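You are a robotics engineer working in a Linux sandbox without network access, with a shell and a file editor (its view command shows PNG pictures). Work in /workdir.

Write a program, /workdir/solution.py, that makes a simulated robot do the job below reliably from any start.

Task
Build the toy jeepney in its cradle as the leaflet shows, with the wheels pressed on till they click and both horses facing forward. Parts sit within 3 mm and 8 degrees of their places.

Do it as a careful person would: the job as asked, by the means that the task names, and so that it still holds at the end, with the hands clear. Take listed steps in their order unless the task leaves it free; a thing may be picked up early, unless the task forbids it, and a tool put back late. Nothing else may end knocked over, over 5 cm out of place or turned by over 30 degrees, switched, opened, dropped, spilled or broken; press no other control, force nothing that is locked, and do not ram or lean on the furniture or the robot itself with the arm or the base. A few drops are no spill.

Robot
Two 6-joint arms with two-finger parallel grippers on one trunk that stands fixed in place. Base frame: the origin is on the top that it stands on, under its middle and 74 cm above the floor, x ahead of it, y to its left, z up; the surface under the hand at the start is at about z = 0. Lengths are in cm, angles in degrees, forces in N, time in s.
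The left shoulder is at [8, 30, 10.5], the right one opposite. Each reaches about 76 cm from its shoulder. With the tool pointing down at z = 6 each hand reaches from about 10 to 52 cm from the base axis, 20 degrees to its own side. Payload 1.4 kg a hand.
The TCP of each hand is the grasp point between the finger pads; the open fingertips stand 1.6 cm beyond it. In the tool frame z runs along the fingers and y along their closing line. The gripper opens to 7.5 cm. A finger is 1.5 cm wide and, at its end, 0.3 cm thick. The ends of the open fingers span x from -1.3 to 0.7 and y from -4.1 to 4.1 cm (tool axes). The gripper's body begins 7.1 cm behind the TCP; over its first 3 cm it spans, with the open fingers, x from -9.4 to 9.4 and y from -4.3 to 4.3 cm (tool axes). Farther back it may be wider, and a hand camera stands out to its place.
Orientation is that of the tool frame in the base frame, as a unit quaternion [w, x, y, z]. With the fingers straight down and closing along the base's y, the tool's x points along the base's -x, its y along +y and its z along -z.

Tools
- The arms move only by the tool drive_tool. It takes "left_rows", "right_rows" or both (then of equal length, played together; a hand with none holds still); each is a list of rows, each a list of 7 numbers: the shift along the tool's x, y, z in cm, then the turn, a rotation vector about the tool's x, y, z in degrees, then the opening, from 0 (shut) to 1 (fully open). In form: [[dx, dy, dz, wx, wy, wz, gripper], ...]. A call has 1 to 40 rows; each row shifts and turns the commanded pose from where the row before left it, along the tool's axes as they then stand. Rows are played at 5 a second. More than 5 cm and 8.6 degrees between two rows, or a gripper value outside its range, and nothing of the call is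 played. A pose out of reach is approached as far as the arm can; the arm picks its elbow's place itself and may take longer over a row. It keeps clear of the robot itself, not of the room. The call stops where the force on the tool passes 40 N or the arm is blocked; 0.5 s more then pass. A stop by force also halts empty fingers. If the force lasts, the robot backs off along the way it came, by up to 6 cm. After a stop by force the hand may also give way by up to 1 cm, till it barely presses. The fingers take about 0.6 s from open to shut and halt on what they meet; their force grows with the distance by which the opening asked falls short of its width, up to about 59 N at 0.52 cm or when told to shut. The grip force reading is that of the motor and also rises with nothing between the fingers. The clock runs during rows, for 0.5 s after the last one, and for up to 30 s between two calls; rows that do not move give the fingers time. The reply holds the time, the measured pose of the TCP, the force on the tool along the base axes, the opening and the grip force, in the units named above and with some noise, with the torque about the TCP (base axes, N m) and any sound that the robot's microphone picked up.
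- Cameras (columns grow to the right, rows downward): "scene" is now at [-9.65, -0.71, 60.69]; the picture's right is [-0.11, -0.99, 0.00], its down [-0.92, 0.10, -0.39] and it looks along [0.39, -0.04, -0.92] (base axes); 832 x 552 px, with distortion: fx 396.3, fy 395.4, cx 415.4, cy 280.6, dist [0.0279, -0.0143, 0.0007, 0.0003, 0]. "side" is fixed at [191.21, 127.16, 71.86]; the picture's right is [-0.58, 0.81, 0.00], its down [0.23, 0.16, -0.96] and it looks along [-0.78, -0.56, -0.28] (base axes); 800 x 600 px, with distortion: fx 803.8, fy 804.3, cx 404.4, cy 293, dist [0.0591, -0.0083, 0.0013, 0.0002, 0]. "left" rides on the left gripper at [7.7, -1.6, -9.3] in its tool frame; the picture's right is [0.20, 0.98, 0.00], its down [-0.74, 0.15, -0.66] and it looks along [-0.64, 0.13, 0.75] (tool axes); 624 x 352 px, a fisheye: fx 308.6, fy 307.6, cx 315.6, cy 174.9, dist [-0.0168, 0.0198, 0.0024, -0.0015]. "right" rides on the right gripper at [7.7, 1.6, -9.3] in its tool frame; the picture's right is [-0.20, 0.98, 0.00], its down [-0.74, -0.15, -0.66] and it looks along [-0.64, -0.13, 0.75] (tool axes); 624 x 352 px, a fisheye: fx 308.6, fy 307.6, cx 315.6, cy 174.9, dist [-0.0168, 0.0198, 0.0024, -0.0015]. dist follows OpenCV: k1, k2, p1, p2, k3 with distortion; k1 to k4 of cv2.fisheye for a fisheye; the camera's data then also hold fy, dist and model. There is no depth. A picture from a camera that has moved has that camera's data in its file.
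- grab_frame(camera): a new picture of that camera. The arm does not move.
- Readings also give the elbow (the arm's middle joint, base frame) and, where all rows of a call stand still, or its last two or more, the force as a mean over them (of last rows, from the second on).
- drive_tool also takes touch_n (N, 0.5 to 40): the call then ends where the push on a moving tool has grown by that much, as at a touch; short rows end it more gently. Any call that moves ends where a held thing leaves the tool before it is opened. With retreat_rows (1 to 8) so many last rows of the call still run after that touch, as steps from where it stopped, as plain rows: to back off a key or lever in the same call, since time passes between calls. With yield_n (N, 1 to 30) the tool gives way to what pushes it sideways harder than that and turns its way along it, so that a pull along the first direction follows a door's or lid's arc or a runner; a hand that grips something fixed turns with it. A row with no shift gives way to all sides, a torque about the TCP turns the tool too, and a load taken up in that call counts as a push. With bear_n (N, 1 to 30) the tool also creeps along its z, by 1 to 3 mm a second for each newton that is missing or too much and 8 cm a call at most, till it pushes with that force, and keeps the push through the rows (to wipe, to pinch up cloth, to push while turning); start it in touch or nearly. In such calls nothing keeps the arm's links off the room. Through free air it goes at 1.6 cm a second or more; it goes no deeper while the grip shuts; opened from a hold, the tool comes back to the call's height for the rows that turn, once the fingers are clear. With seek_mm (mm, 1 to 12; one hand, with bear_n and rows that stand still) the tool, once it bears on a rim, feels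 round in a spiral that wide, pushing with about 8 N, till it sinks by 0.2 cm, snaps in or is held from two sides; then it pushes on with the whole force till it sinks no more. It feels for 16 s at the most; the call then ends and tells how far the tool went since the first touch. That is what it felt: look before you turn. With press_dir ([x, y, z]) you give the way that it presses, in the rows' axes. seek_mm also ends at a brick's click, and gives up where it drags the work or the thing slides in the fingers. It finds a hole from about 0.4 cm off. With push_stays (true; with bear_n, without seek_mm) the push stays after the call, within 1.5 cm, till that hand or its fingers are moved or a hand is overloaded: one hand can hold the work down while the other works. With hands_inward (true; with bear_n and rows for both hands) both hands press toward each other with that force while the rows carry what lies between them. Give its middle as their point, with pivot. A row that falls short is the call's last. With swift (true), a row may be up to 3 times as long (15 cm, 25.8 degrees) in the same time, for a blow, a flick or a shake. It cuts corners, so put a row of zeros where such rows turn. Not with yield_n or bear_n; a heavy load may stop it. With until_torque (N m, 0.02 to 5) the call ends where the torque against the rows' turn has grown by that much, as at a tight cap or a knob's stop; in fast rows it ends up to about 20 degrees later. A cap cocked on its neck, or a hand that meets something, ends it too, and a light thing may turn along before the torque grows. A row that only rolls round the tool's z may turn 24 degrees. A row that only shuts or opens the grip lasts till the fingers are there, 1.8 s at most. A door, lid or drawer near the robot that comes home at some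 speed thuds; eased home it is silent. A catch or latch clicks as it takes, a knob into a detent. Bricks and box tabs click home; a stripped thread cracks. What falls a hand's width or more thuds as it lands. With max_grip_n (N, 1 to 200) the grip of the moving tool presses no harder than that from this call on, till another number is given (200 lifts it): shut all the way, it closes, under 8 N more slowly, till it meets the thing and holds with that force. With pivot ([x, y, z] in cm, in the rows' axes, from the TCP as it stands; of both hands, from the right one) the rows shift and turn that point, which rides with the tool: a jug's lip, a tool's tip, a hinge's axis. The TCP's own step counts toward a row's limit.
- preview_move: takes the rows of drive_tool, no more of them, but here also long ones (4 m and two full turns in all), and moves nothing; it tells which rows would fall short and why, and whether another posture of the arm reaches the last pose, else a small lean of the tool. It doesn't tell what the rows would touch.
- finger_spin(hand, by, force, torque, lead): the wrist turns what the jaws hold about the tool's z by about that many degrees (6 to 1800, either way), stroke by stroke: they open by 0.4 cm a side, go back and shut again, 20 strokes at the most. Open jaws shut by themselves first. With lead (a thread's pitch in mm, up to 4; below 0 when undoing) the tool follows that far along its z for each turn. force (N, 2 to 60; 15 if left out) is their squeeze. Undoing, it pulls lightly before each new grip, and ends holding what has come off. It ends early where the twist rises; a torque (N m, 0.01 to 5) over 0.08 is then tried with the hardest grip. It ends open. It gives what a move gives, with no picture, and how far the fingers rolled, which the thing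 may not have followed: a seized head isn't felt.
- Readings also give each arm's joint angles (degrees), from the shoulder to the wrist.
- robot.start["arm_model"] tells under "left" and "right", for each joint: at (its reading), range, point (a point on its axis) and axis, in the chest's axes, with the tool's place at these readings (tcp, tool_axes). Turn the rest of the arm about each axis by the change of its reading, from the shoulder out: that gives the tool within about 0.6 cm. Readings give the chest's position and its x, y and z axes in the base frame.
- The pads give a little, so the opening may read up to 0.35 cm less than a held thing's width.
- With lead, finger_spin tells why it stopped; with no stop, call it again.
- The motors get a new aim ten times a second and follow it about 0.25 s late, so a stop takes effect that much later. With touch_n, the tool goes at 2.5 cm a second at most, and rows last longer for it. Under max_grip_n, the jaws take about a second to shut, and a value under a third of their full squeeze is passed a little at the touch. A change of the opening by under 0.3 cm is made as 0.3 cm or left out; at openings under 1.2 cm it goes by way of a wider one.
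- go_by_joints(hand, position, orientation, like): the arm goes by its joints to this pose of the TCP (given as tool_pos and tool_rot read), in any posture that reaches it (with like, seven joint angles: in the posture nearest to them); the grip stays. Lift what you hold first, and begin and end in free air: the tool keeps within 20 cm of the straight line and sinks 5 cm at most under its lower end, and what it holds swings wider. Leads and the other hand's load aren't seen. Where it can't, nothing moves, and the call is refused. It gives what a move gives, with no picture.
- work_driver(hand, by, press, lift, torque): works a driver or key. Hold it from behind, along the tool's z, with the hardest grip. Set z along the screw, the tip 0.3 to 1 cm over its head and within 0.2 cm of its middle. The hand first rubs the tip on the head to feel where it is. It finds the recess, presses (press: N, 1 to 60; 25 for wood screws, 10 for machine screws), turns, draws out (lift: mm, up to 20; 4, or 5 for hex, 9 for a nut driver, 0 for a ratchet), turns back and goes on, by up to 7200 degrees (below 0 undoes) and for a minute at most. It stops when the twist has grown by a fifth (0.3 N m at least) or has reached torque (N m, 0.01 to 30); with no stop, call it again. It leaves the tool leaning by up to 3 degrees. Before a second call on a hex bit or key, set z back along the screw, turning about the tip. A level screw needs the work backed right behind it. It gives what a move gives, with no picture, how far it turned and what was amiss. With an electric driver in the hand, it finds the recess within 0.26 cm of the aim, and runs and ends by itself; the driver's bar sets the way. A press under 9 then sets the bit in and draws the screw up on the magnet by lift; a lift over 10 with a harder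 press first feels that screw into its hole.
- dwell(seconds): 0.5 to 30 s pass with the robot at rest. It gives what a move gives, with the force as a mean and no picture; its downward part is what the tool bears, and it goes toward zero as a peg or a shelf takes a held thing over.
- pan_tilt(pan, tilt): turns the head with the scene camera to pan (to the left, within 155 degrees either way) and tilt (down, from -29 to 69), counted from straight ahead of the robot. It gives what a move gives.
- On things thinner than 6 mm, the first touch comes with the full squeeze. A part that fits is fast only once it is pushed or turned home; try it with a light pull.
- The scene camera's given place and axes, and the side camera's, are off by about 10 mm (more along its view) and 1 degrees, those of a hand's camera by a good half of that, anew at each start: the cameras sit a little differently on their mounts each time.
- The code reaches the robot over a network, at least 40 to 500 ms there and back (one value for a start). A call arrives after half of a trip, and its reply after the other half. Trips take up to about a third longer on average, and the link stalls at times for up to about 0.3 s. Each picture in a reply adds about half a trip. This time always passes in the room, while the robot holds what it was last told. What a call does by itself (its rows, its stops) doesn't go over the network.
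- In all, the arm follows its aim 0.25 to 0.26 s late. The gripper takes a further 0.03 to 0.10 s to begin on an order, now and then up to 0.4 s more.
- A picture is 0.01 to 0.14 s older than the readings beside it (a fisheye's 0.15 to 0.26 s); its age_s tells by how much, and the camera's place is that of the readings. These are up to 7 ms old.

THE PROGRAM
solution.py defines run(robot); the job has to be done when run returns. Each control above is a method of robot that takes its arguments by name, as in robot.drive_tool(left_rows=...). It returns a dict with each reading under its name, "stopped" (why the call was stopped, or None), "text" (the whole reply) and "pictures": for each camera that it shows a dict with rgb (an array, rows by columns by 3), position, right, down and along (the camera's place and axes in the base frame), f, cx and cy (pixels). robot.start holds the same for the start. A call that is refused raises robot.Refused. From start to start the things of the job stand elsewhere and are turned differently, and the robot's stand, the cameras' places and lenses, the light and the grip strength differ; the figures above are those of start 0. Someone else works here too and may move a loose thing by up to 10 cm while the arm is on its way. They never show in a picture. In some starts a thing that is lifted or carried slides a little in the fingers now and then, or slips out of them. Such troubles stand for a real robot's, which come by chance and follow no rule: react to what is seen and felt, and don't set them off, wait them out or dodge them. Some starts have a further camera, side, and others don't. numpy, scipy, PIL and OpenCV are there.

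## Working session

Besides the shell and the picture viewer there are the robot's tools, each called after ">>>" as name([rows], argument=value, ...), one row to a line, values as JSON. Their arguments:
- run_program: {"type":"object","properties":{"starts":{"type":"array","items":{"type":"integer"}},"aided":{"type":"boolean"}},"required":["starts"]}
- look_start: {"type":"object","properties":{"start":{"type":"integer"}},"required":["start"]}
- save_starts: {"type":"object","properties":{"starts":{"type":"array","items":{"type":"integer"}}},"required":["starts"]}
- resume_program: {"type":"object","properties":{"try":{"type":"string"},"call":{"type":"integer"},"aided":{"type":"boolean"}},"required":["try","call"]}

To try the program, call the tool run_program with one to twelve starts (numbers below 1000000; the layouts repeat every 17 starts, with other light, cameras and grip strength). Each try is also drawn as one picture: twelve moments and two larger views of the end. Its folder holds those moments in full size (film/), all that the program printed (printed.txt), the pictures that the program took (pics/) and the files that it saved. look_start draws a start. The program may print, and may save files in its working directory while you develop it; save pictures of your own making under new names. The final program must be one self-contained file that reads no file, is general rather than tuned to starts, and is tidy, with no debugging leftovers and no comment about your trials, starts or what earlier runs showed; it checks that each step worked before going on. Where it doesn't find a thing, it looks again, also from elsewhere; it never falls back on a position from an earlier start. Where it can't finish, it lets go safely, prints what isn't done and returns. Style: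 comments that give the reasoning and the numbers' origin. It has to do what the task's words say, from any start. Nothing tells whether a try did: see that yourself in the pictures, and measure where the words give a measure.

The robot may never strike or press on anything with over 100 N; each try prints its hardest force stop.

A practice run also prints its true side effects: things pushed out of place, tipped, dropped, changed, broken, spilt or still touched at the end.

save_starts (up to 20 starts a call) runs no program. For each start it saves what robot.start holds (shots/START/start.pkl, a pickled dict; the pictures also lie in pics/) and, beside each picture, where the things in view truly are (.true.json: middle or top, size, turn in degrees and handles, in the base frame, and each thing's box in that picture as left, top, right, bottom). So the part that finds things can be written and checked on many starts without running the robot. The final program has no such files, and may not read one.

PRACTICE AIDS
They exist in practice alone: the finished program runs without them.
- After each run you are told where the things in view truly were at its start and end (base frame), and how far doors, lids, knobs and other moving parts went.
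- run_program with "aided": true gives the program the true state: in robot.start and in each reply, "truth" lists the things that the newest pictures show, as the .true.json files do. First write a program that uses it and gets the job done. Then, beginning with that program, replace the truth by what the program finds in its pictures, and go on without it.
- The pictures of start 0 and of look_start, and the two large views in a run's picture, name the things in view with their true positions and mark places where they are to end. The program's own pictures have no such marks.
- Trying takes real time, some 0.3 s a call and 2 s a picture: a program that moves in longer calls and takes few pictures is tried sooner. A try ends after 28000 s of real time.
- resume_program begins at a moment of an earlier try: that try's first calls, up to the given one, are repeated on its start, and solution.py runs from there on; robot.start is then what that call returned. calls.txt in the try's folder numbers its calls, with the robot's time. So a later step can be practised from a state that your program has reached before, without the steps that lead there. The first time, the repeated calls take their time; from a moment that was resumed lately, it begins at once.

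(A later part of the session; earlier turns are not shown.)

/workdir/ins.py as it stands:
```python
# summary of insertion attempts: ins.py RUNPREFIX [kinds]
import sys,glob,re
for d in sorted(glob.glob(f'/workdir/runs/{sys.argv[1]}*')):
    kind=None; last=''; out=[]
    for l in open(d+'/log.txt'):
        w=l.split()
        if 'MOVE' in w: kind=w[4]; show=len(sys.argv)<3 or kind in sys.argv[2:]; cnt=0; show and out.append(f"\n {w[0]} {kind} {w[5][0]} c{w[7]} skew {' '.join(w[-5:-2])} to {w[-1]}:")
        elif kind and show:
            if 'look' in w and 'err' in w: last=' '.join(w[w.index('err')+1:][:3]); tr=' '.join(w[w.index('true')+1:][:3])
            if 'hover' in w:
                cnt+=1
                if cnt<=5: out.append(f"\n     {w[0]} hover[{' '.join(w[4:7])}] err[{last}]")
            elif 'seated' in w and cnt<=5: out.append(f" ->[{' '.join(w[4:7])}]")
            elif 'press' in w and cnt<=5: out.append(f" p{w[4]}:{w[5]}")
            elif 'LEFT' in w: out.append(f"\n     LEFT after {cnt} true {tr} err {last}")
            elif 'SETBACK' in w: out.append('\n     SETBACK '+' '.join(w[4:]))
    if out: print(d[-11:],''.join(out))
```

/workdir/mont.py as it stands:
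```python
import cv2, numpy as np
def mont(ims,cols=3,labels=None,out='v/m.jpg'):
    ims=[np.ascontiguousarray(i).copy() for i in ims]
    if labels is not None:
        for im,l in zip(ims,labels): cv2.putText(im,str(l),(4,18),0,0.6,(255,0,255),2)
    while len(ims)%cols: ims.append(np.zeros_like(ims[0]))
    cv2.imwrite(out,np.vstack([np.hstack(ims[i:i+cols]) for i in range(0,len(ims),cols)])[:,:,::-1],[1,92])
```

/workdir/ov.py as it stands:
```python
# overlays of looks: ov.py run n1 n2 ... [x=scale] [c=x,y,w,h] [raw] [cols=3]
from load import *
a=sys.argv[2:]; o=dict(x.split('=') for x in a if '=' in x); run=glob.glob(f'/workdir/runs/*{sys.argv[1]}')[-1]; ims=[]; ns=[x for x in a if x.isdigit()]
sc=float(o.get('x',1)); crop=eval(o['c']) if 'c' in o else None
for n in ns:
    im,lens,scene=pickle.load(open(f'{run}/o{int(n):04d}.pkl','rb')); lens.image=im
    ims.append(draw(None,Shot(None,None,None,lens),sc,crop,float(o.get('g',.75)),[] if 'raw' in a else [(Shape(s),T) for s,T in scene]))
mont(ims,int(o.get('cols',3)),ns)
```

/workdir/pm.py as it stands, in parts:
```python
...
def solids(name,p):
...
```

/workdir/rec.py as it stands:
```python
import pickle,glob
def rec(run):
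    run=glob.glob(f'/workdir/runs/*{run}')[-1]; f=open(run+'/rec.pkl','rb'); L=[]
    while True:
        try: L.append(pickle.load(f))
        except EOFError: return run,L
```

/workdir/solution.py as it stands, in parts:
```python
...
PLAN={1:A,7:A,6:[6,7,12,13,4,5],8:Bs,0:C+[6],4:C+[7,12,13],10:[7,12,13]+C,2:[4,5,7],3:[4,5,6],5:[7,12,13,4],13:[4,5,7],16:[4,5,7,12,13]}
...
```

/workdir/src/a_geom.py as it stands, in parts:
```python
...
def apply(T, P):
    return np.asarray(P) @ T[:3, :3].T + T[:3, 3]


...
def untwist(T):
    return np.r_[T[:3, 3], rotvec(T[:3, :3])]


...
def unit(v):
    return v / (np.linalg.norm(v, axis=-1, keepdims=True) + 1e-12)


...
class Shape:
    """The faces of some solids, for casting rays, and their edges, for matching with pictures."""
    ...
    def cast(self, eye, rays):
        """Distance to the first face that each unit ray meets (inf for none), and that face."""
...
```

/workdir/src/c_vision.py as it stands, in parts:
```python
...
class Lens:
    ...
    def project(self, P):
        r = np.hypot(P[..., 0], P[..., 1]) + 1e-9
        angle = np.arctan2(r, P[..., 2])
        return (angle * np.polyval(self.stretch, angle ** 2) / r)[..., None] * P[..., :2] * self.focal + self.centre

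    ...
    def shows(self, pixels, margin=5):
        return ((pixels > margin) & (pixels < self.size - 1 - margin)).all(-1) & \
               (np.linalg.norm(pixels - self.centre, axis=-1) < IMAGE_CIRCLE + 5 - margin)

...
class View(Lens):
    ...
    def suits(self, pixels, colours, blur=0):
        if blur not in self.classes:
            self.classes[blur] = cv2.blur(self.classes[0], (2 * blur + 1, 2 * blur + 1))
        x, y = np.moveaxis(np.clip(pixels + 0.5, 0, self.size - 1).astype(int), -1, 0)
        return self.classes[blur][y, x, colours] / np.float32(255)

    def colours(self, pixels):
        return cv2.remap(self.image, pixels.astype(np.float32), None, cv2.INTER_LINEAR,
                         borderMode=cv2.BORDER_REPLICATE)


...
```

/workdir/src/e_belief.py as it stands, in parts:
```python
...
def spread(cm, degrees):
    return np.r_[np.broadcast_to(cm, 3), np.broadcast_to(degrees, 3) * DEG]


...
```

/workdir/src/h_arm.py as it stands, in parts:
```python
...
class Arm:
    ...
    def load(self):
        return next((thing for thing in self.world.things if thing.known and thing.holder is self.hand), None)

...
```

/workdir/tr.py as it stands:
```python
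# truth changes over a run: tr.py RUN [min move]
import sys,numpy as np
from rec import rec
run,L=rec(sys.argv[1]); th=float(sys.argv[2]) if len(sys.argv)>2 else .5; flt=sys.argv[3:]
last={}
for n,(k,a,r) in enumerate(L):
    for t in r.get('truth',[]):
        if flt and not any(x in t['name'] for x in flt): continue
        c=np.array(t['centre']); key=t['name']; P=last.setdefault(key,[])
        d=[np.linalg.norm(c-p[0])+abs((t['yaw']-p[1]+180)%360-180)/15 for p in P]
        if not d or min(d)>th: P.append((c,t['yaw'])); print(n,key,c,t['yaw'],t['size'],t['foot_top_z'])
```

View /workdir/v/m.jpg

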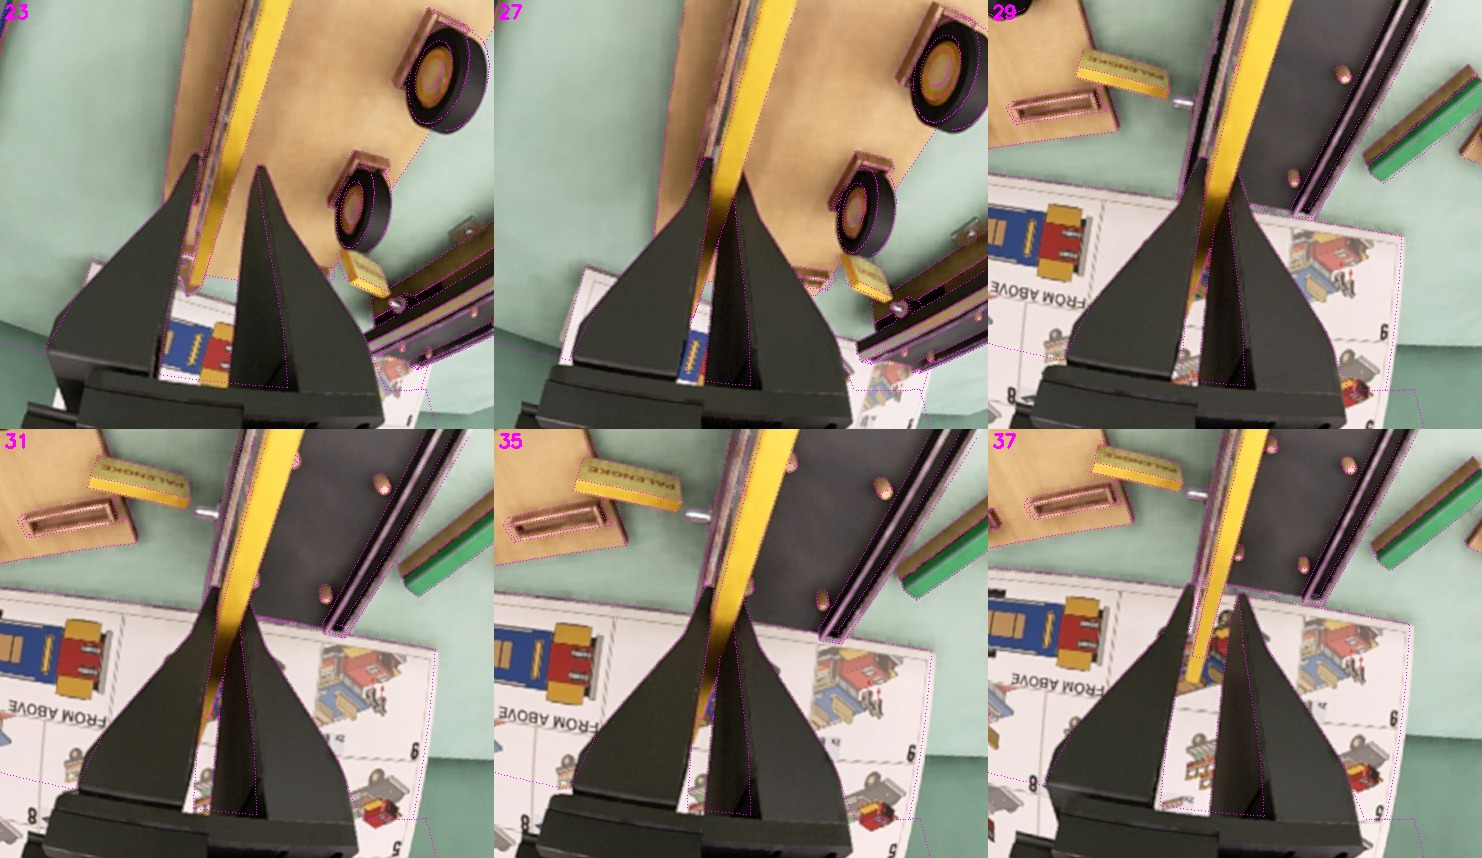

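```bash
cd /workdir; ls runs/003*/ runs/003*/pics | head -40; ls *.png v/ | head -60; python ins.py 011 roof sign | cut -c1-150 | head -70
```

```text
runs/003_start10/:
calls.txt
film
film.png
log.pkl
pics
printed.txt
solution.py

runs/003_start10/pics:
000_left.json
000_left.png
000_right.json
000_right.png
000_scene.json
000_scene.png
000_side.json
000_side.png
006_left.json
006_left.png
008_left.json
008_left.png
010_left.json
010_left.png
013_left.json
013_left.png
015_left.json
015_left.png
017_left.json
017_left.png
020_left.json
020_left.png
022_left.json
022_left.png
024_left.json
024_left.png
027_left.json
027_left.png
029_left.json
029_left.png
v/:
a.jpg
b.jpg
c.jpg
m.jpg
m0.jpg
m1.jpg
m2.jpg
/011_start0 
 74 roof r c6.5 skew 0 0 0 to table:
     SETBACK the arm was stopped
 93 roof r c8.2 skew 0 0 0 to table:
     SETBACK the arm was stopped
 98 roof r c5.5 skew 0 0 0 to table:
     LEFT after 0 true -22.0 -6.6 1.5 err -0.30 -0.10 0.35
 107 roof l c0.4 skew 0 0 0 to chassis:
     123 hover[-0.06 0.06 1.10] err[0.10 -0.00 0.01] ->[-0.11 0.02 0.23] ->[0.03 -0.00 0.10]
     LEFT after 1 true 3.3 -0.0 11.9 err 0.05 -0.06 -0.03
 128 sign l c7.3 skew 0 0 -10 to roof:
     143 hover[0.05 -0.04 1.04] err[-0.08 -0.09 -0.03] ->[0.01 -0.09 0.43] ->[0.05 0.01 0.05]
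     LEFT after 1 true -3.9 -0.1 12.9 err -0.11 -0.02 0.00
     SETBACK there is no way to bring the windscreen to its place
     SETBACK there is no way to bring the windscreen to its place
     SETBACK there is no way to bring the windscreen to its place
     SETBACK there is no way to bring the windscreen to its place
     SETBACK there is no way to bring the windscreen to its place
     SETBACK there is no way to bring the windscreen to its place
     SETBACK there is no way to bring the windscreen to its place
     SETBACK there is no way to bring the windscreen to its place
     SETBACK there is no way to bring the windscreen to its place
     SETBACK there is no way to bring the windscreen to its place
/011_start1 
 130 sign l c5.0 skew 0 0 0 to table:
     LEFT after 0 true -4.3 -40.3 1.3 err -0.26 -0.04 0.13
 340 roof l c6.1 skew 0 0 20 to chassis:
     355 hover[-0.04 0.06 1.15] err[-0.38 -0.10 0.08] ->[-0.07 0.08 0.48] ->[-0.00 -0.04 0.23]
     362 hover[0.01 0.01 1.09] err[-0.29 -0.13 0.08] ->[-0.24 0.03 0.65]
     368 hover[-0.11 0.01 1.15] err[-0.25 -0.04 0.05] ->[-0.27 0.05 0.52] ->[-0.17 -0.07 0.18]
     377 hover[0.28 0.04 1.19] err[-0.21 -0.01 0.06] ->[0.02 0.22 0.53] ->[0.12 0.03 0.21]
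     384 hover[0.03 0.07 1.09] err[-0.15 -0.12 -0.00] ->[-0.27 0.31 0.57]
     SETBACK the roof does not go into its place
 405 roof l c0.2 skew 0 0 0 to chassis:
     412 hover[0.10 0.03 1.13] err[-0.19 -0.23 -0.03] ->[-0.13 0.04 0.67]
     417 hover[0.00 -0.06 1.12] err[-0.29 -0.37 -0.01] ->[-0.15 0.10 0.46] ->[0.05 0.05 0.19]
     425 hover[-0.08 -0.03 1.12] err[-0.18 -0.17 -0.03] ->[-0.29 0.02 0.55] ->[-0.04 0.03 0.19]
     433 hover[0.18 -0.02 1.07] err[-0.17 -0.16 -0.06] ->[0.14 0.29 0.57]
     439 hover[-0.06 0.21 1.07] err[-0.19 -0.27 -0.06] ->[0.10 0.11 0.45] ->[0.12 0.17 0.25]
     LEFT after 7 true 3.2 0.2 12.3 err -0.02 -0.15 -0.04
 460 roof l c0.3 skew 0 0 0 to chassis:
011_start10 
 168 roof r c5.2 skew 0 0 0 to table:
     LEFT after 0 true -3.5 -40.0 1.5 err -0.15 0.04 0.00
 185 roof l c0.2 skew 0 0 0 to chassis:
     200 hover[0.06 0.06 1.11] err[0.05 -0.04 -0.02] ->[0.05 -0.02 0.22] ->[-0.08 0.04 0.15]
     LEFT after 1 true 3.2 0.1 11.9 err 0.05 -0.08 -0.03
 205 sign l c3.0 skew 0 0 0 to roof:
     220 hover[-0.02 0.03 1.11] err[-0.07 0.02 0.04] ->[-0.05 0.18 0.46] ->[-0.28 0.26 0.14]
     229 hover[-0.07 -0.05 1.06] err[-0.05 -0.01 0.04] ->[-0.04 -0.06 0.49] ->[-0.32 0.32 0.14]
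     235 hover[0.02 0.14 1.08] err[-0.03 0.03 -0.05] ->[-0.03 0.12 0.48] ->[-0.26 0.52 0.22]
     244 hover[0.04 -0.08 1.09] err[-0.04 -0.02 0.02] ->[-0.03 0.01 0.61]
     250 hover[0.15 -0.02 1.07] err[-0.09 -0.01 -0.04] ->[0.03 0.09 0.32] ->[0.07 0.09 0.03]
     LEFT after 5 true -4.0 0.2 12.9 err -0.07 -0.07 -0.01
/011_start4 
 65 roof l c0.5 skew 0 0 0 to chassis:
     83 hover[0.08 -0.04 1.11] err[0.11 -0.07 -0.04] ->[0.28 -0.20 0.74]
     90 hover[0.04 0.01 1.11] err[-0.07 0.05 -0.03] ->[0.18 -0.15 0.68]
     95 hover[-0.17 0.00 1.16] err[-0.08 0.04 0.05] ->[-0.14 -0.20 0.58]
     102 hover[0.23 -0.06 1.07] err[-0.05 0.04 -0.04] ->[0.11 -0.28 0.65]
     107 hover[0.00 0.21 1.14] err[0.07 -0.02 0.01] ->[0.26 0.00 0.70]
     SETBACK the roof does not go into its place
 126 roof l c2.1 skew 0 0 0 to chassis:
     133 hover[0.10 0.01 1.09] err[0.04 0.02 -0.02] ->[0.17 -0.13 0.72]
     138 hover[0.00 -0.05 1.07] err[0.07 0.02 0.06] ->[-0.02 -0.07 0.58]
     SETBACK out of reach
 142 roof l c5.5 skew 0 0 0 to table:
     LEFT after 0 true -1.6 -41.9 1.5 err 0.05 0.09 0.10
 150 roof l c0.5 skew 0 0 0 to chassis:
     167 hover[0.03 0.00 1.15] err[0.03 0.05 -0.00] ->[0.25 -0.04 0.70]ls: cannot access '*.png': No such file or directory
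```

```bash
cd /workdir; python - <<'E'
import cv2,glob,numpy as np
fs=sorted(glob.glob('runs/003_start10/pics/0*_left.png'))[1:]
ims=[cv2.imread(f) for f in fs]; 
ims=[cv2.resize(i,None,fx=.6,fy=.6,interpolation=cv2.INTER_AREA) for i in ims]
for i,f in zip(ims,fs): cv2.putText(i,f[-12:-9],(5,20),0,.7,(255,0,255),2)
while len(ims)%4: ims.append(ims[0]*0)
cv2.imwrite('v/m.jpg',np.vstack([np.hstack(ims[k:k+4]) for k in range(0,len(ims),4)]))
E
```

```text
(no output)
```

View /workdir/v/m.jpg

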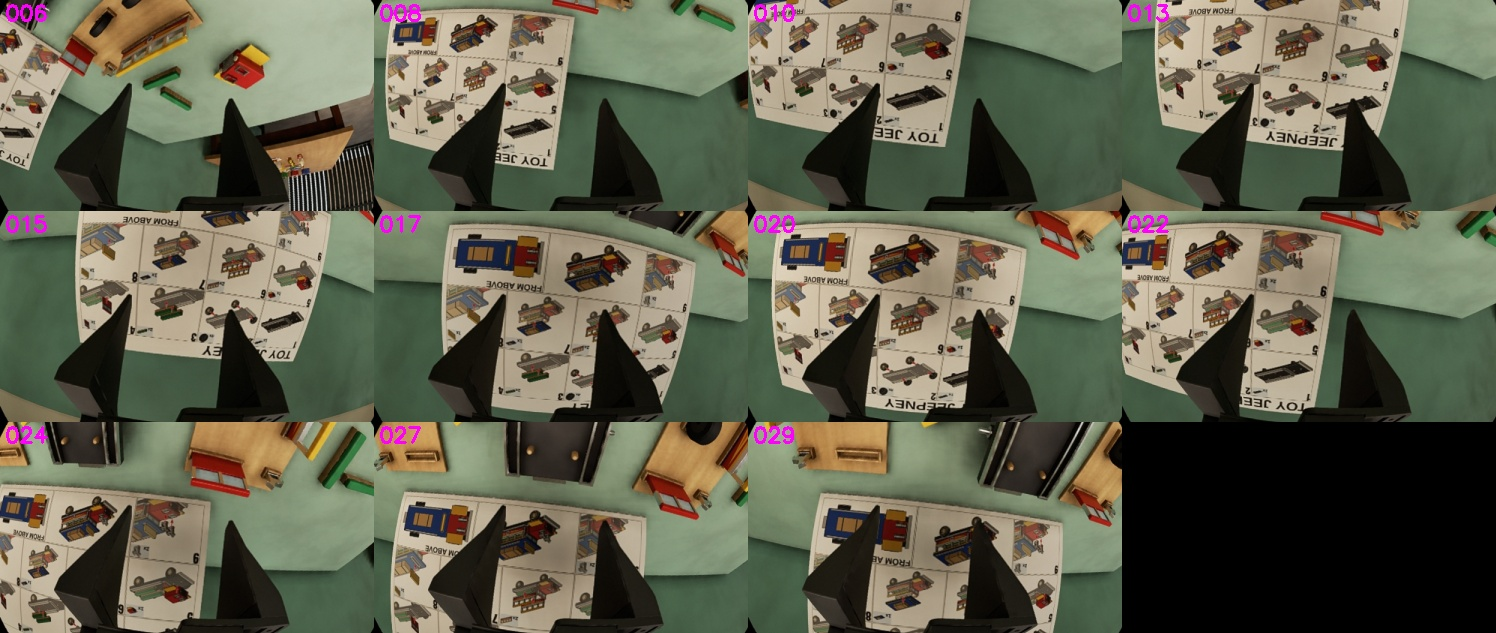

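```bash
cd /workdir; export OMP_NUM_THREADS=1 OPENBLAS_NUM_THREADS=1
cat > ds.py <<'E'
# dataset of looks of a run: yields (run,n,view,scene[(kind,shape,T)])
from load import *
from rec import rec
def kind_of(solids):
    n=len(solids); a=solids[0][0]; ext=tuple(np.round(np.ptp(np.vstack([solids[0][0],solids[0][1]]),axis=0)))
    return {(25,8,1):'chassis',(25,13,1):'board',(7,5,3):'bonnet',(7,6,3):'bonnet',(18,9,1):'roof',(15,1,1):'panel',(1,6,4):'windscreen',(2,1,1):'horse',(4,1,4):'wheel',(10,2,1):'bench',(1,5,3):'sign'}.get(ext,'other')
def looks(name):
    run,L=rec(name)
    for f in sorted(glob.glob(run+'/o*.pkl')):
        n=int(f[-8:-4]); _,_,scene=pickle.load(open(f,'rb'))
        if L[n][0]!='grab_frame': continue
        yield n,L[n][2]['pictures'][L[n][1]['camera']],[(kind_of(s),s,T) for s,T in scene],L[n][2].get('truth',[])
E
cat > t20.py <<'E'
from ds import *
ims=[]
for s in (0,1,2,3,4,5,6,7,8,10,16):
    best=[]
    for n,pic,scene,tr in looks(f'011_start{s}'):
        for k,so,T in scene:
            if k=='sign':
                eye=inv(T)[:3,3]-(0,0,1.3); d=np.linalg.norm(eye); lens=Lens(pic)
                sg=np.sign(eye[0]); g=np.stack(np.meshgrid(sg*np.linspace(-2.8,2.8,224),np.linspace(2.9,-.3,128)),-1); P=np.concatenate([np.full((128,224,1),.35*sg),g],-1)
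                px=lens.project(apply(T,P))
                if lens.shows(px).all(): best.append((abs(eye[0])/d**2,n,cv2.remap(pic['rgb'],px.astype(np.float32),None,cv2.INTER_CUBIC)))
    best.sort(key=lambda b:-b[0])
    for b in best[:1]+best[3:4]+best[7:8]:
        im=b[2].copy(); cv2.putText(im,f'{s}:{b[1]}',(2,12),0,.45,(255,0,255),1); ims.append(im)
while len(ims)%6: ims.append(ims[0]*0)
cv2.imwrite('v/m.jpg',np.vstack([np.hstack(ims[k:k+6]) for k in range(0,len(ims),6)])[...,::-1])
E
python t20.py
```

```text
(no output)
```

View /workdir/v/m.jpg

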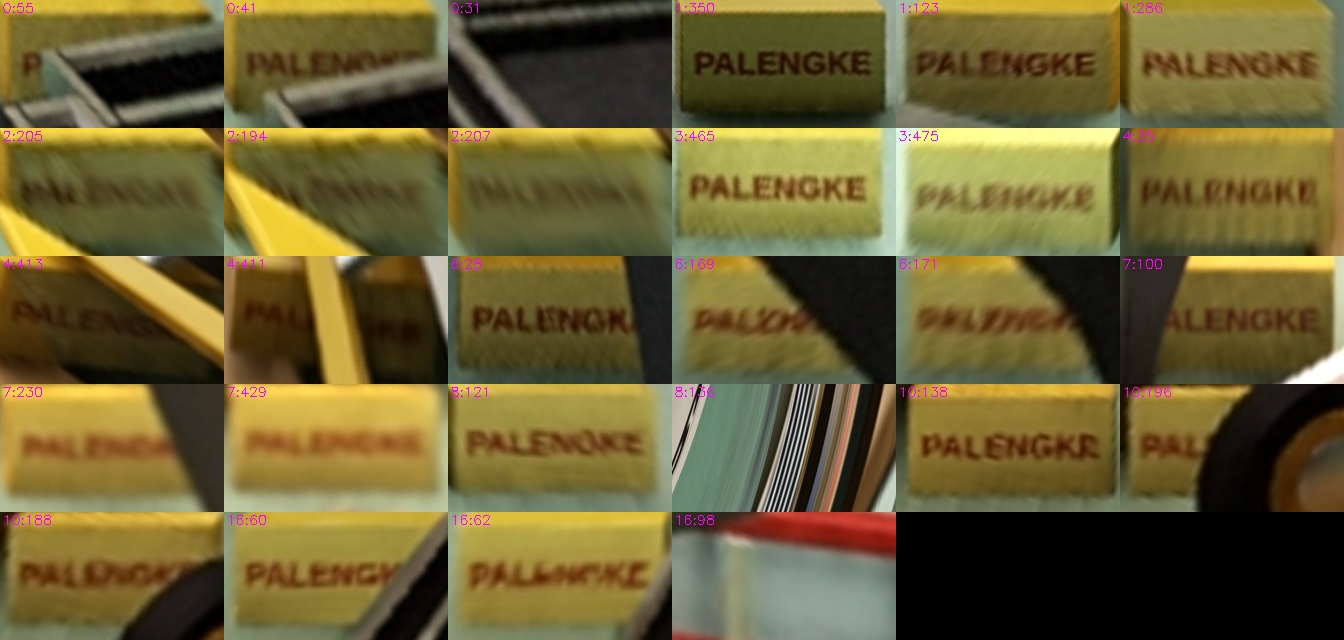

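```bash
cd /workdir; export OMP_NUM_THREADS=1 OPENBLAS_NUM_THREADS=1; grep -v " rows " runs/011_start4/log.txt | cut -c1-220 | awk '$1>=175 || /CHECK/' | grep -n -E "MOVE|SETBACK|CHECK|gripped|LEFT|fit" | cut -c1-170 | head -40; python tr.py 011_start4 .5 sign; grep -v " rows " runs/011_start13/log.txt | cut -c1-200 | tail -50 | head -44; python tr.py 011_start13 .5 sign board chassis
```

```text
1:CHECKPOINT 8 call 18
2:CHECKPOINT 9 call 37
3:CHECKPOINT 10 call 65
21: 211  320.9  21.2m    SETBACK out of reach
22: 211  320.9  21.3m MOVE roof left cost 5.5 grip 0.90 0.02 3.07 | -0.3 173.3 1.0 skew 0 0 0 to table
25: 220  339.5  22.0m   LEFT roof -0.18 -0.02 0.09 | 0.5 0.7 0.1
26: 220  339.5  22.1m MOVE roof left cost 0.5 grip 0.90 0.00 2.96 | 0.0 160.0 0.0 skew 0 0 0 to chassis
30: 229  353.1  22.5m   gripped 3.94 of 3.86 off -0.05 -0.02 -0.07 | -0.1 0.0 -0.4
55: 282  421.6  26.0m    SETBACK out of reach
56: 282  421.6  26.1m MOVE roof left cost 5.5 grip 0.95 0.02 3.21 | -0.2 172.7 0.5 skew 0 0 0 to table
59: 288  438.7  26.9m   LEFT roof -0.10 0.18 0.11 | 1.2 0.8 -0.2
60: 288  438.7  26.9m MOVE roof left cost 0.5 grip 0.90 0.00 2.96 | 0.0 160.0 0.0 skew 0 0 0 to chassis
64: 297  451.6  27.4m   gripped 3.94 of 3.86 off -0.09 -0.13 -0.14 | 0.2 0.0 0.1
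91: 357  527.6  31.7m    SETBACK the roof does not go into its place
92: 357  527.6  31.8m MOVE roof left cost 5.5 grip 0.90 0.01 3.32 | -0.4 171.8 1.0 skew 0 0 0 to table
95: 364  544.0  32.5m   LEFT roof -0.13 -0.08 0.11 | 1.0 0.6 0.3
96: 364  544.0  32.5m MOVE roof left cost 0.5 grip 0.90 0.00 2.96 | 0.0 160.0 0.0 skew 0 0 0 to chassis
100: 373  557.1  32.9m   gripped 3.94 of 3.86 off -0.13 -0.02 0.04 | -0.1 -0.2 -0.0
109: 387  578.8  33.9m   LEFT roof 0.00 0.00 0.00 | 0.0 0.0 0.0
117:CHECKPOINT 11 call 387
121: 395  601.4  34.7m   fit roof 54 19 -61 0.52/2.4
126: 405  637.5  35.8m   fit roof 67 24 -161 0.14/-1.4
127: 405  637.5  35.8m   fit roof 51 28 -35 0.33/0.8
134: 417  665.4  36.8m   fit roof 48 36 -112 0.00/-0.0
139: 425  688.4  37.5m    SETBACK the roof was not found
145: 437  722.9  38.6m   fit roof 52 29 -36 0.32/0.7
146: 437  722.9  38.6m   fit roof 70 19 -121 0.13/-2.0
153: 449  750.3  39.7m   fit roof 45 32 -60 0.00/-0.0
0 route sign [41.9  9.8  1.8] -58.0 [0.7, 5.2, 2.6] [0.0, 3.5]
358 route sign [41.   9.5  1.9] -61.0 [0.7, 5.2, 2.6] [0.0, 3.7]
  22   46.1   2.8m   fit sign 26 16 150 0.13/-1.2
  22   46.1   2.8m   fit sign 18 18 102 0.00/-0.0
  24   51.5   3.0m   look hand 0.85/0.6/783, chassis 0.61/2.9/167, left board 0.77/2.1/276, right board! 0.11/0.2/79 
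  24   51.5   3.0m   fit sign 43 43 44 0.00/-0.0
  24   51.5   3.0m   fit sign 46 46 48 0.00/-0.0
  26   59.3   3.3m   look hand 0.70/0.4/863, chassis 0.69/2.8/724, left board 0.93/1.6/151, right board 0.82/1.1/461 
  26   59.3   3.3m   fit sign 32 8 50 0.30/0.4
  26   59.3   3.3m   fit sign 26 16 7 0.13/-1.0
  26   59.3   3.3m   fit sign 67 30 -136 0.51/1.8
  28   64.2   3.5m   look hand 0.74/0.4/886, chassis 0.51/2.8/1471, left board 0.82/1.0/397, right board 0.70/1.2/380 
  28   64.2   3.5m   fit sign 26 14 30 0.00/-0.0
  28   64.2   3.5m   fit sign 45 47 41 0.58/2.2
  28   64.2   3.5m   fit sign 50 41 103 0.42/0.9
  28   64.2   3.5m   fit sign 44 45 -141 0.52/3.0
  30   68.4   3.7m   look hand 0.69/0.4/892, chassis 0.43/1.3/849, left board 0.66/1.1/212, right board 0.61/0.7/551 
  30   68.4   3.7m   fit sign 26 15 -40 0.30/0.5
  30   68.4   3.7m   fit sign 66 28 42 0.28/0.3
  30   68.4   3.7m   fit sign 27 5 109 0.14/-0.8
  32   72.9   4.0m   look hand 0.68/0.3/889, chassis 0.54/1.3/822, left board 0.75/1.2/519, right board 0.64/1.0/245 
  32   72.9   4.0m   fit sign 74 50 42 0.61/2.9
  32   72.9   4.0m   fit sign 65 32 -136 0.65/3.3
  34   78.4   4.3m   look sign 0.61/0.2/75, hand 0.84/0.4/920, chassis 0.64/1.7/722, left board 0.82/1.4/359 
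  34   78.4   4.3m   fit sign 64 29 43 0.51/2.2
  37   87.4   4.7m   look hand 0.61/1.3/857, chassis 0.49/1.6/691, right board 0.57/1.5/385 
  37   87.4   4.7m   fit sign 32 3 -131 0.95/5.5
  39   91.5   4.9m   look hand 0.65/1.0/826, chassis 0.63/1.0/551, right board 0.74/0.8/688 
  42  100.5   5.3m   look hand 0.86/0.4/776, chassis 0.52/1.5/986, left board 1.01/1.3/34, right board 0.68/0.7/540 
  42  100.5   5.3m   fit sign 19 14 50 0.94/5.6
  42  100.5   5.3m   fit sign 23 21 66 0.45/1.6
  42  100.5   5.3m   fit sign 67 26 43 0.65/2.1
  44  104.0   5.4m   look sign 0.93/0.1/66, hand 0.75/0.4/838, chassis 0.58/1.4/943, left board 0.93/1.4/73, right board 0.80/0.7/547 
  44  104.0   5.4m   fit sign 24 22 49 0.53/2.7
  44  104.0   5.4m   fit sign 30 8 160 0.31/0.4
  47  115.7   5.9m   look hand 0.78/0.4/765, left board 0.73/2.7/129, right board 0.68/1.6/124 
  50  127.6   6.4m   look hand 0.61/0.4/864, chassis 0.61/1.3/1412, right board 0.78/1.3/475 
  50  127.6   6.4m   fit sign 33 6 84 0.28/0.2
  50  127.6   6.4m   fit sign 26 26 -115 0.49/2.7
  53  140.1   6.9m   look hand 0.71/0.3/895, right board 0.58/1.1/32 
  55  144.8   7.1m   look hand 0.52/0.5/897, chassis 0.58/2.4/566, right board 0.70/1.0/384 
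  57  150.9   7.3m   look hand 0.78/0.4/780, right board 0.61/2.3/243 
  60  161.9   7.7m   look hand 0.68/0.5/814, chassis 0.44/1.9/534, left board 0.62/1.1/496 
  60  161.9   7.7m   fit sign 55 40 129 0.26/0.1
  60  161.9   7.8m   fit sign 45 47 18 0.06/-2.1
  60  161.9   7.8m   fit sign 45 45 -33 0.12/-1.6
0 route sign [25.7 24.4  0.4] 152.0 [0.7, 5.2, 2.6] [0.0, 0.7]
0 parts board [50.3 43.8  0.8] -140.0 [13.0, 25.0, 1.5] [0.0, 1.5]
1 jeepney chassis [43.2 20.4  3.8] -45.0 [27.0, 9.2, 3.6] [2.0, 5.6]
13 parts board [27.5 11.7  0.8] -129.0 [13.0, 25.0, 1.5] [0.0, 1.5]
```

```bash
cd /workdir; export OMP_NUM_THREADS=1 OPENBLAS_NUM_THREADS=1; python ov.py 011_start13 26 28 30 42 50 60 x=0.8; cp v/m.jpg v/a.jpg; python ov.py 011_start4 378 387 391 x=0.8 2>&1 | tail -1; ls runs/011_start4/o03[789]*
```

```text
FileNotFoundError: [Errno 2] No such file or directory: '/workdir/runs/011_start4/o0378.pkl'
runs/011_start4/o0370.pkl
runs/011_start4/o0375.pkl
runs/011_start4/o0377.pkl
runs/011_start4/o0379.pkl
runs/011_start4/o0385.pkl
runs/011_start4/o0387.pkl
runs/011_start4/o0390.pkl
runs/011_start4/o0392.pkl
runs/011_start4/o0395.pkl
runs/011_start4/o0397.pkl
```

View /workdir/v/a.jpg

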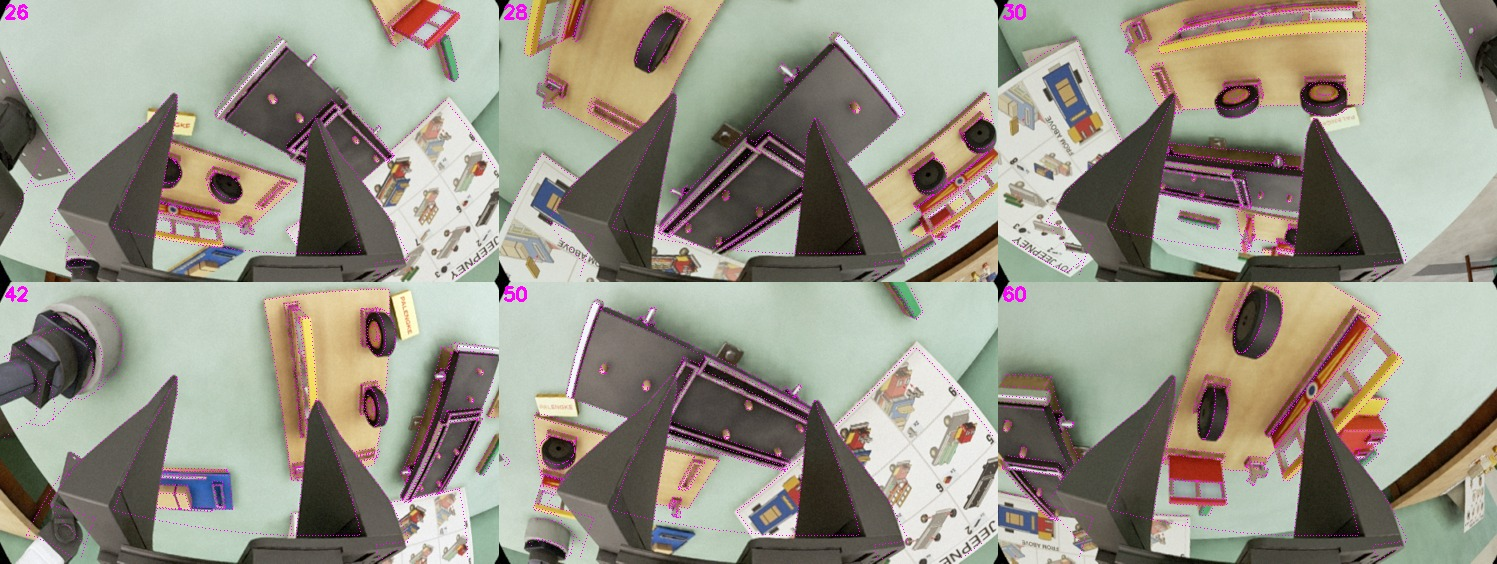

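```bash
cd /workdir; export OMP_NUM_THREADS=1 OPENBLAS_NUM_THREADS=1; cat > mkds.py <<'E'
# compact dataset: every look of run 011 with picture and scene
from ds import *
D=[]
for s in (0,1,2,3,4,5,6,7,8,10,13,16):
    seen=[]
    for n,pic,scene,tr in looks(f'011_start{s}'):
        T=scene[2][2]   # pole in camera frame
        if any(np.linalg.norm(untwist(inv(T)@U)/spread(.6,2))<1 for U in seen): continue
        seen.append(T); ok,buf=cv2.imencode('.png',pic['rgb']); pic=dict(pic,rgb=buf)
        D.append((s,n,pic,[(k,(so if k=='other' else len(so)),T) for k,so,T in scene],tr))
    print(s,len(D),flush=True)
pickle.dump(D,open('ds011.pkl','wb'))
E
python mkds.py | tail -1; ls -la ds011.pkl; cat >> ds.py <<'E'
def dataset(f='/workdir/ds011.pkl'):
    for s,n,pic,scene,tr in pickle.load(open(f,'rb')):
        nb=iter(('left board','right board') if sum(k=='board' for k,_,_ in scene)==2 else ('right board',)*2)
        sc=[]
        for k,so,T in scene:
            if k=='board': k=next(nb)
            sc.append((k,Shape(so) if k=='other' else SHAPES[k],T))
        yield s,n,(lambda pic=pic: View(dict(pic,rgb=cv2.imdecode(pic['rgb'],1)))),Lens(dict(pic,rgb=np.zeros((352,624,3)))),sc,tr
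E
cat > t21.py <<'E'
from ds import *
H=collections.defaultdict(list); rng=np.random.default_rng(0)
for s,n,gv,lens,sc,tr in dataset():
    if n%3: continue
    v=None
    for j,(k,sh,T) in enumerate(sc):
        if k in('other',): continue
        P=apply(T,rng.uniform(sh.lo.min(0),sh.hi.max(0),(60,3))); px=lens.project(P); ok=lens.shows(px)&(P[:,2]>1)&(np.linalg.norm(P,axis=1)<40)
        if ok.sum()<10: continue
        v=v or gv(); _,who,col,nor=cast([x[1:] for x in sc],unit(P[ok])); hsv=cv2.cvtColor(v.colours(px[ok][None])+4,cv2.COLOR_RGB2HSV)[0]
        for c in np.unique(col[who==j]):
            i=(who==j)&(col==c)
            if i.sum()>5: H[k.split()[-1],c].append(np.r_[np.median((hsv[i,0]+60)%360-60),np.median(hsv[i,1]),np.median(hsv[i,2]),np.median(v.suits(px[ok][i],c))])
for k in sorted(H):
    a=np.array(H[k]); print(k[0],k[1],len(a),'hue',np.percentile(a[:,0],[3,50,97]).round(),'sat',np.percentile(a[:,1],[3,10,50,97]),'val',np.percentile(a[:,2],[3,50,97]).round(),'suits',np.percentile(a[:,3],[3,10,25]))
for s,n,gv,lens,sc,tr in dataset():
    if s==13 and n in(26,30,42,50):
        x,y={26:(170,123),30:(340,120),42:(404,25),50:(55,123)}[n]; im=gv().image; x,y=int(x/.8),int(y/.8); print(n,np.median(cv2.cvtColor(im[y-3:y+4,x-6:x+7]+4,cv2.COLOR_RGB2HSV).reshape(-1,3),axis=0))
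E
python t21.py
```

```text
16 694
-rw-r--r-- 1 agent agent 222168767 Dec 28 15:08 ds011.pkl
bench 3 79 hue [29. 35. 86.] sat [0.41 0.51 0.57 0.7 ] val [ 42.  78. 161.] suits [0.   0.28 0.75]
bench 7 151 hue [127. 134. 138.] sat [0.44 0.47 0.56 0.64] val [ 37. 102. 153.] suits [0.14 0.77 1.  ]
board 3 227 hue [29. 34. 41.] sat [0.38 0.41 0.48 0.55] val [147. 201. 249.] suits [0.92 1.   1.  ]
bonnet 2 36 hue [-1. 10. 48.] sat [0.17 0.23 0.44 0.85] val [ 75. 110. 152.] suits [0.25 0.25 0.25]
bonnet 4 56 hue [ 1.  3. 11.] sat [0.55 0.63 0.83 0.91] val [ 69. 147. 215.] suits [0.65 1.   1.  ]
bonnet 5 46 hue [37. 43. 50.] sat [0.5  0.56 0.79 0.85] val [157. 211. 249.] suits [0.41 0.53 0.85]
bonnet 8 7 hue [11. 22. 54.] sat [0.19 0.22 0.35 0.43] val [ 42. 101. 150.] suits [0.5 0.5 0.5]
chassis 1 92 hue [ -0.  22. 112.] sat [0.06 0.09 0.15 0.32] val [19. 48. 94.] suits [0.8 1.  1. ]
chassis 2 41 hue [ 14.  42. 105.] sat [0.1  0.12 0.18 0.35] val [ 20.  84. 139.] suits [0.25 0.25 0.27]
chassis 3 8 hue [35. 37. 38.] sat [0.54 0.59 0.64 0.67] val [53. 62. 88.] suits [0.86 0.95 1.  ]
chassis 8 2 hue [36. 36. 36.] sat [0.58 0.59 0.64 0.7 ] val [29. 32. 35.] suits [0.5 0.5 0.5]
horse 2 164 hue [27. 39. 92.] sat [0.1  0.15 0.24 0.51] val [102. 132. 162.] suits [0.25 0.34 0.44]
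panel 2 134 hue [ 25.  36. 114.] sat [0.14 0.16 0.23 0.52] val [ 98. 133. 181.] suits [0.25 0.33 0.48]
panel 4 113 hue [ 3. 20. 32.] sat [0.22 0.42 0.81 0.91] val [ 58. 115. 192.] suits [0. 0. 0.]
panel 5 123 hue [32. 39. 83.] sat [0.42 0.54 0.76 0.85] val [101. 164. 237.] suits [0.   0.   0.29]
panel 8 1 hue [-7. -7. -7.] sat [0.34 0.34 0.34 0.34] val [66. 66. 66.] suits [0.5 0.5 0.5]
roof 2 7 hue [ 36. 220. 226.] sat [0.06 0.07 0.18 0.74] val [ 74. 117. 163.] suits [0.25 0.25 0.33]
roof 3 49 hue [29. 32. 37.] sat [0.42 0.45 0.5  0.59] val [ 85. 159. 221.] suits [1. 1. 1.]
roof 5 1 hue [33. 33. 33.] sat [0.4 0.4 0.4 0.4] val [133. 133. 133.] suits [0. 0. 0.]
roof 6 63 hue [188. 223. 228.] sat [0.31 0.47 0.72 0.79] val [ 88. 125. 169.] suits [0.25 1.   1.  ]
sign 5 69 hue [38. 45. 57.] sat [0.49 0.54 0.63 0.78] val [103. 171. 246.] suits [0.25 0.55 0.95]
wheel 1 241 hue [13. 30. 65.] sat [0.09 0.12 0.21 0.43] val [10. 20. 44.] suits [1. 1. 1.]
wheel 2 21 hue [27. 31. 43.] sat [0.51 0.53 0.61 0.67] val [108. 134. 162.] suits [0.25 0.25 0.25]
wheel 5 41 hue [29. 34. 41.] sat [0.59 0.65 0.77 0.86] val [ 67. 110. 142.] suits [0. 0. 0.]
windscreen 2 37 hue [ 17.  34. 101.] sat [0.16 0.18 0.34 0.56] val [ 89. 134. 187.] suits [0.25 0.27 0.36]
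windscreen 4 86 hue [ 1.  5. 21.] sat [0.56 0.74 0.86 0.91] val [ 52. 147. 190.] suits [0.31 1.   1.  ]
windscreen 8 67 hue [  7. 158. 209.] sat [0.02 0.03 0.09 0.2 ] val [ 68. 165. 205.] suits [0.5 0.5 0.5]
26 [52.46  0.19 52.9 ]
30 [ 52.11   0.17 219.41]
42 [ 50.27   0.26 260.38]
50 [ 44.66   0.18 243.23]
```

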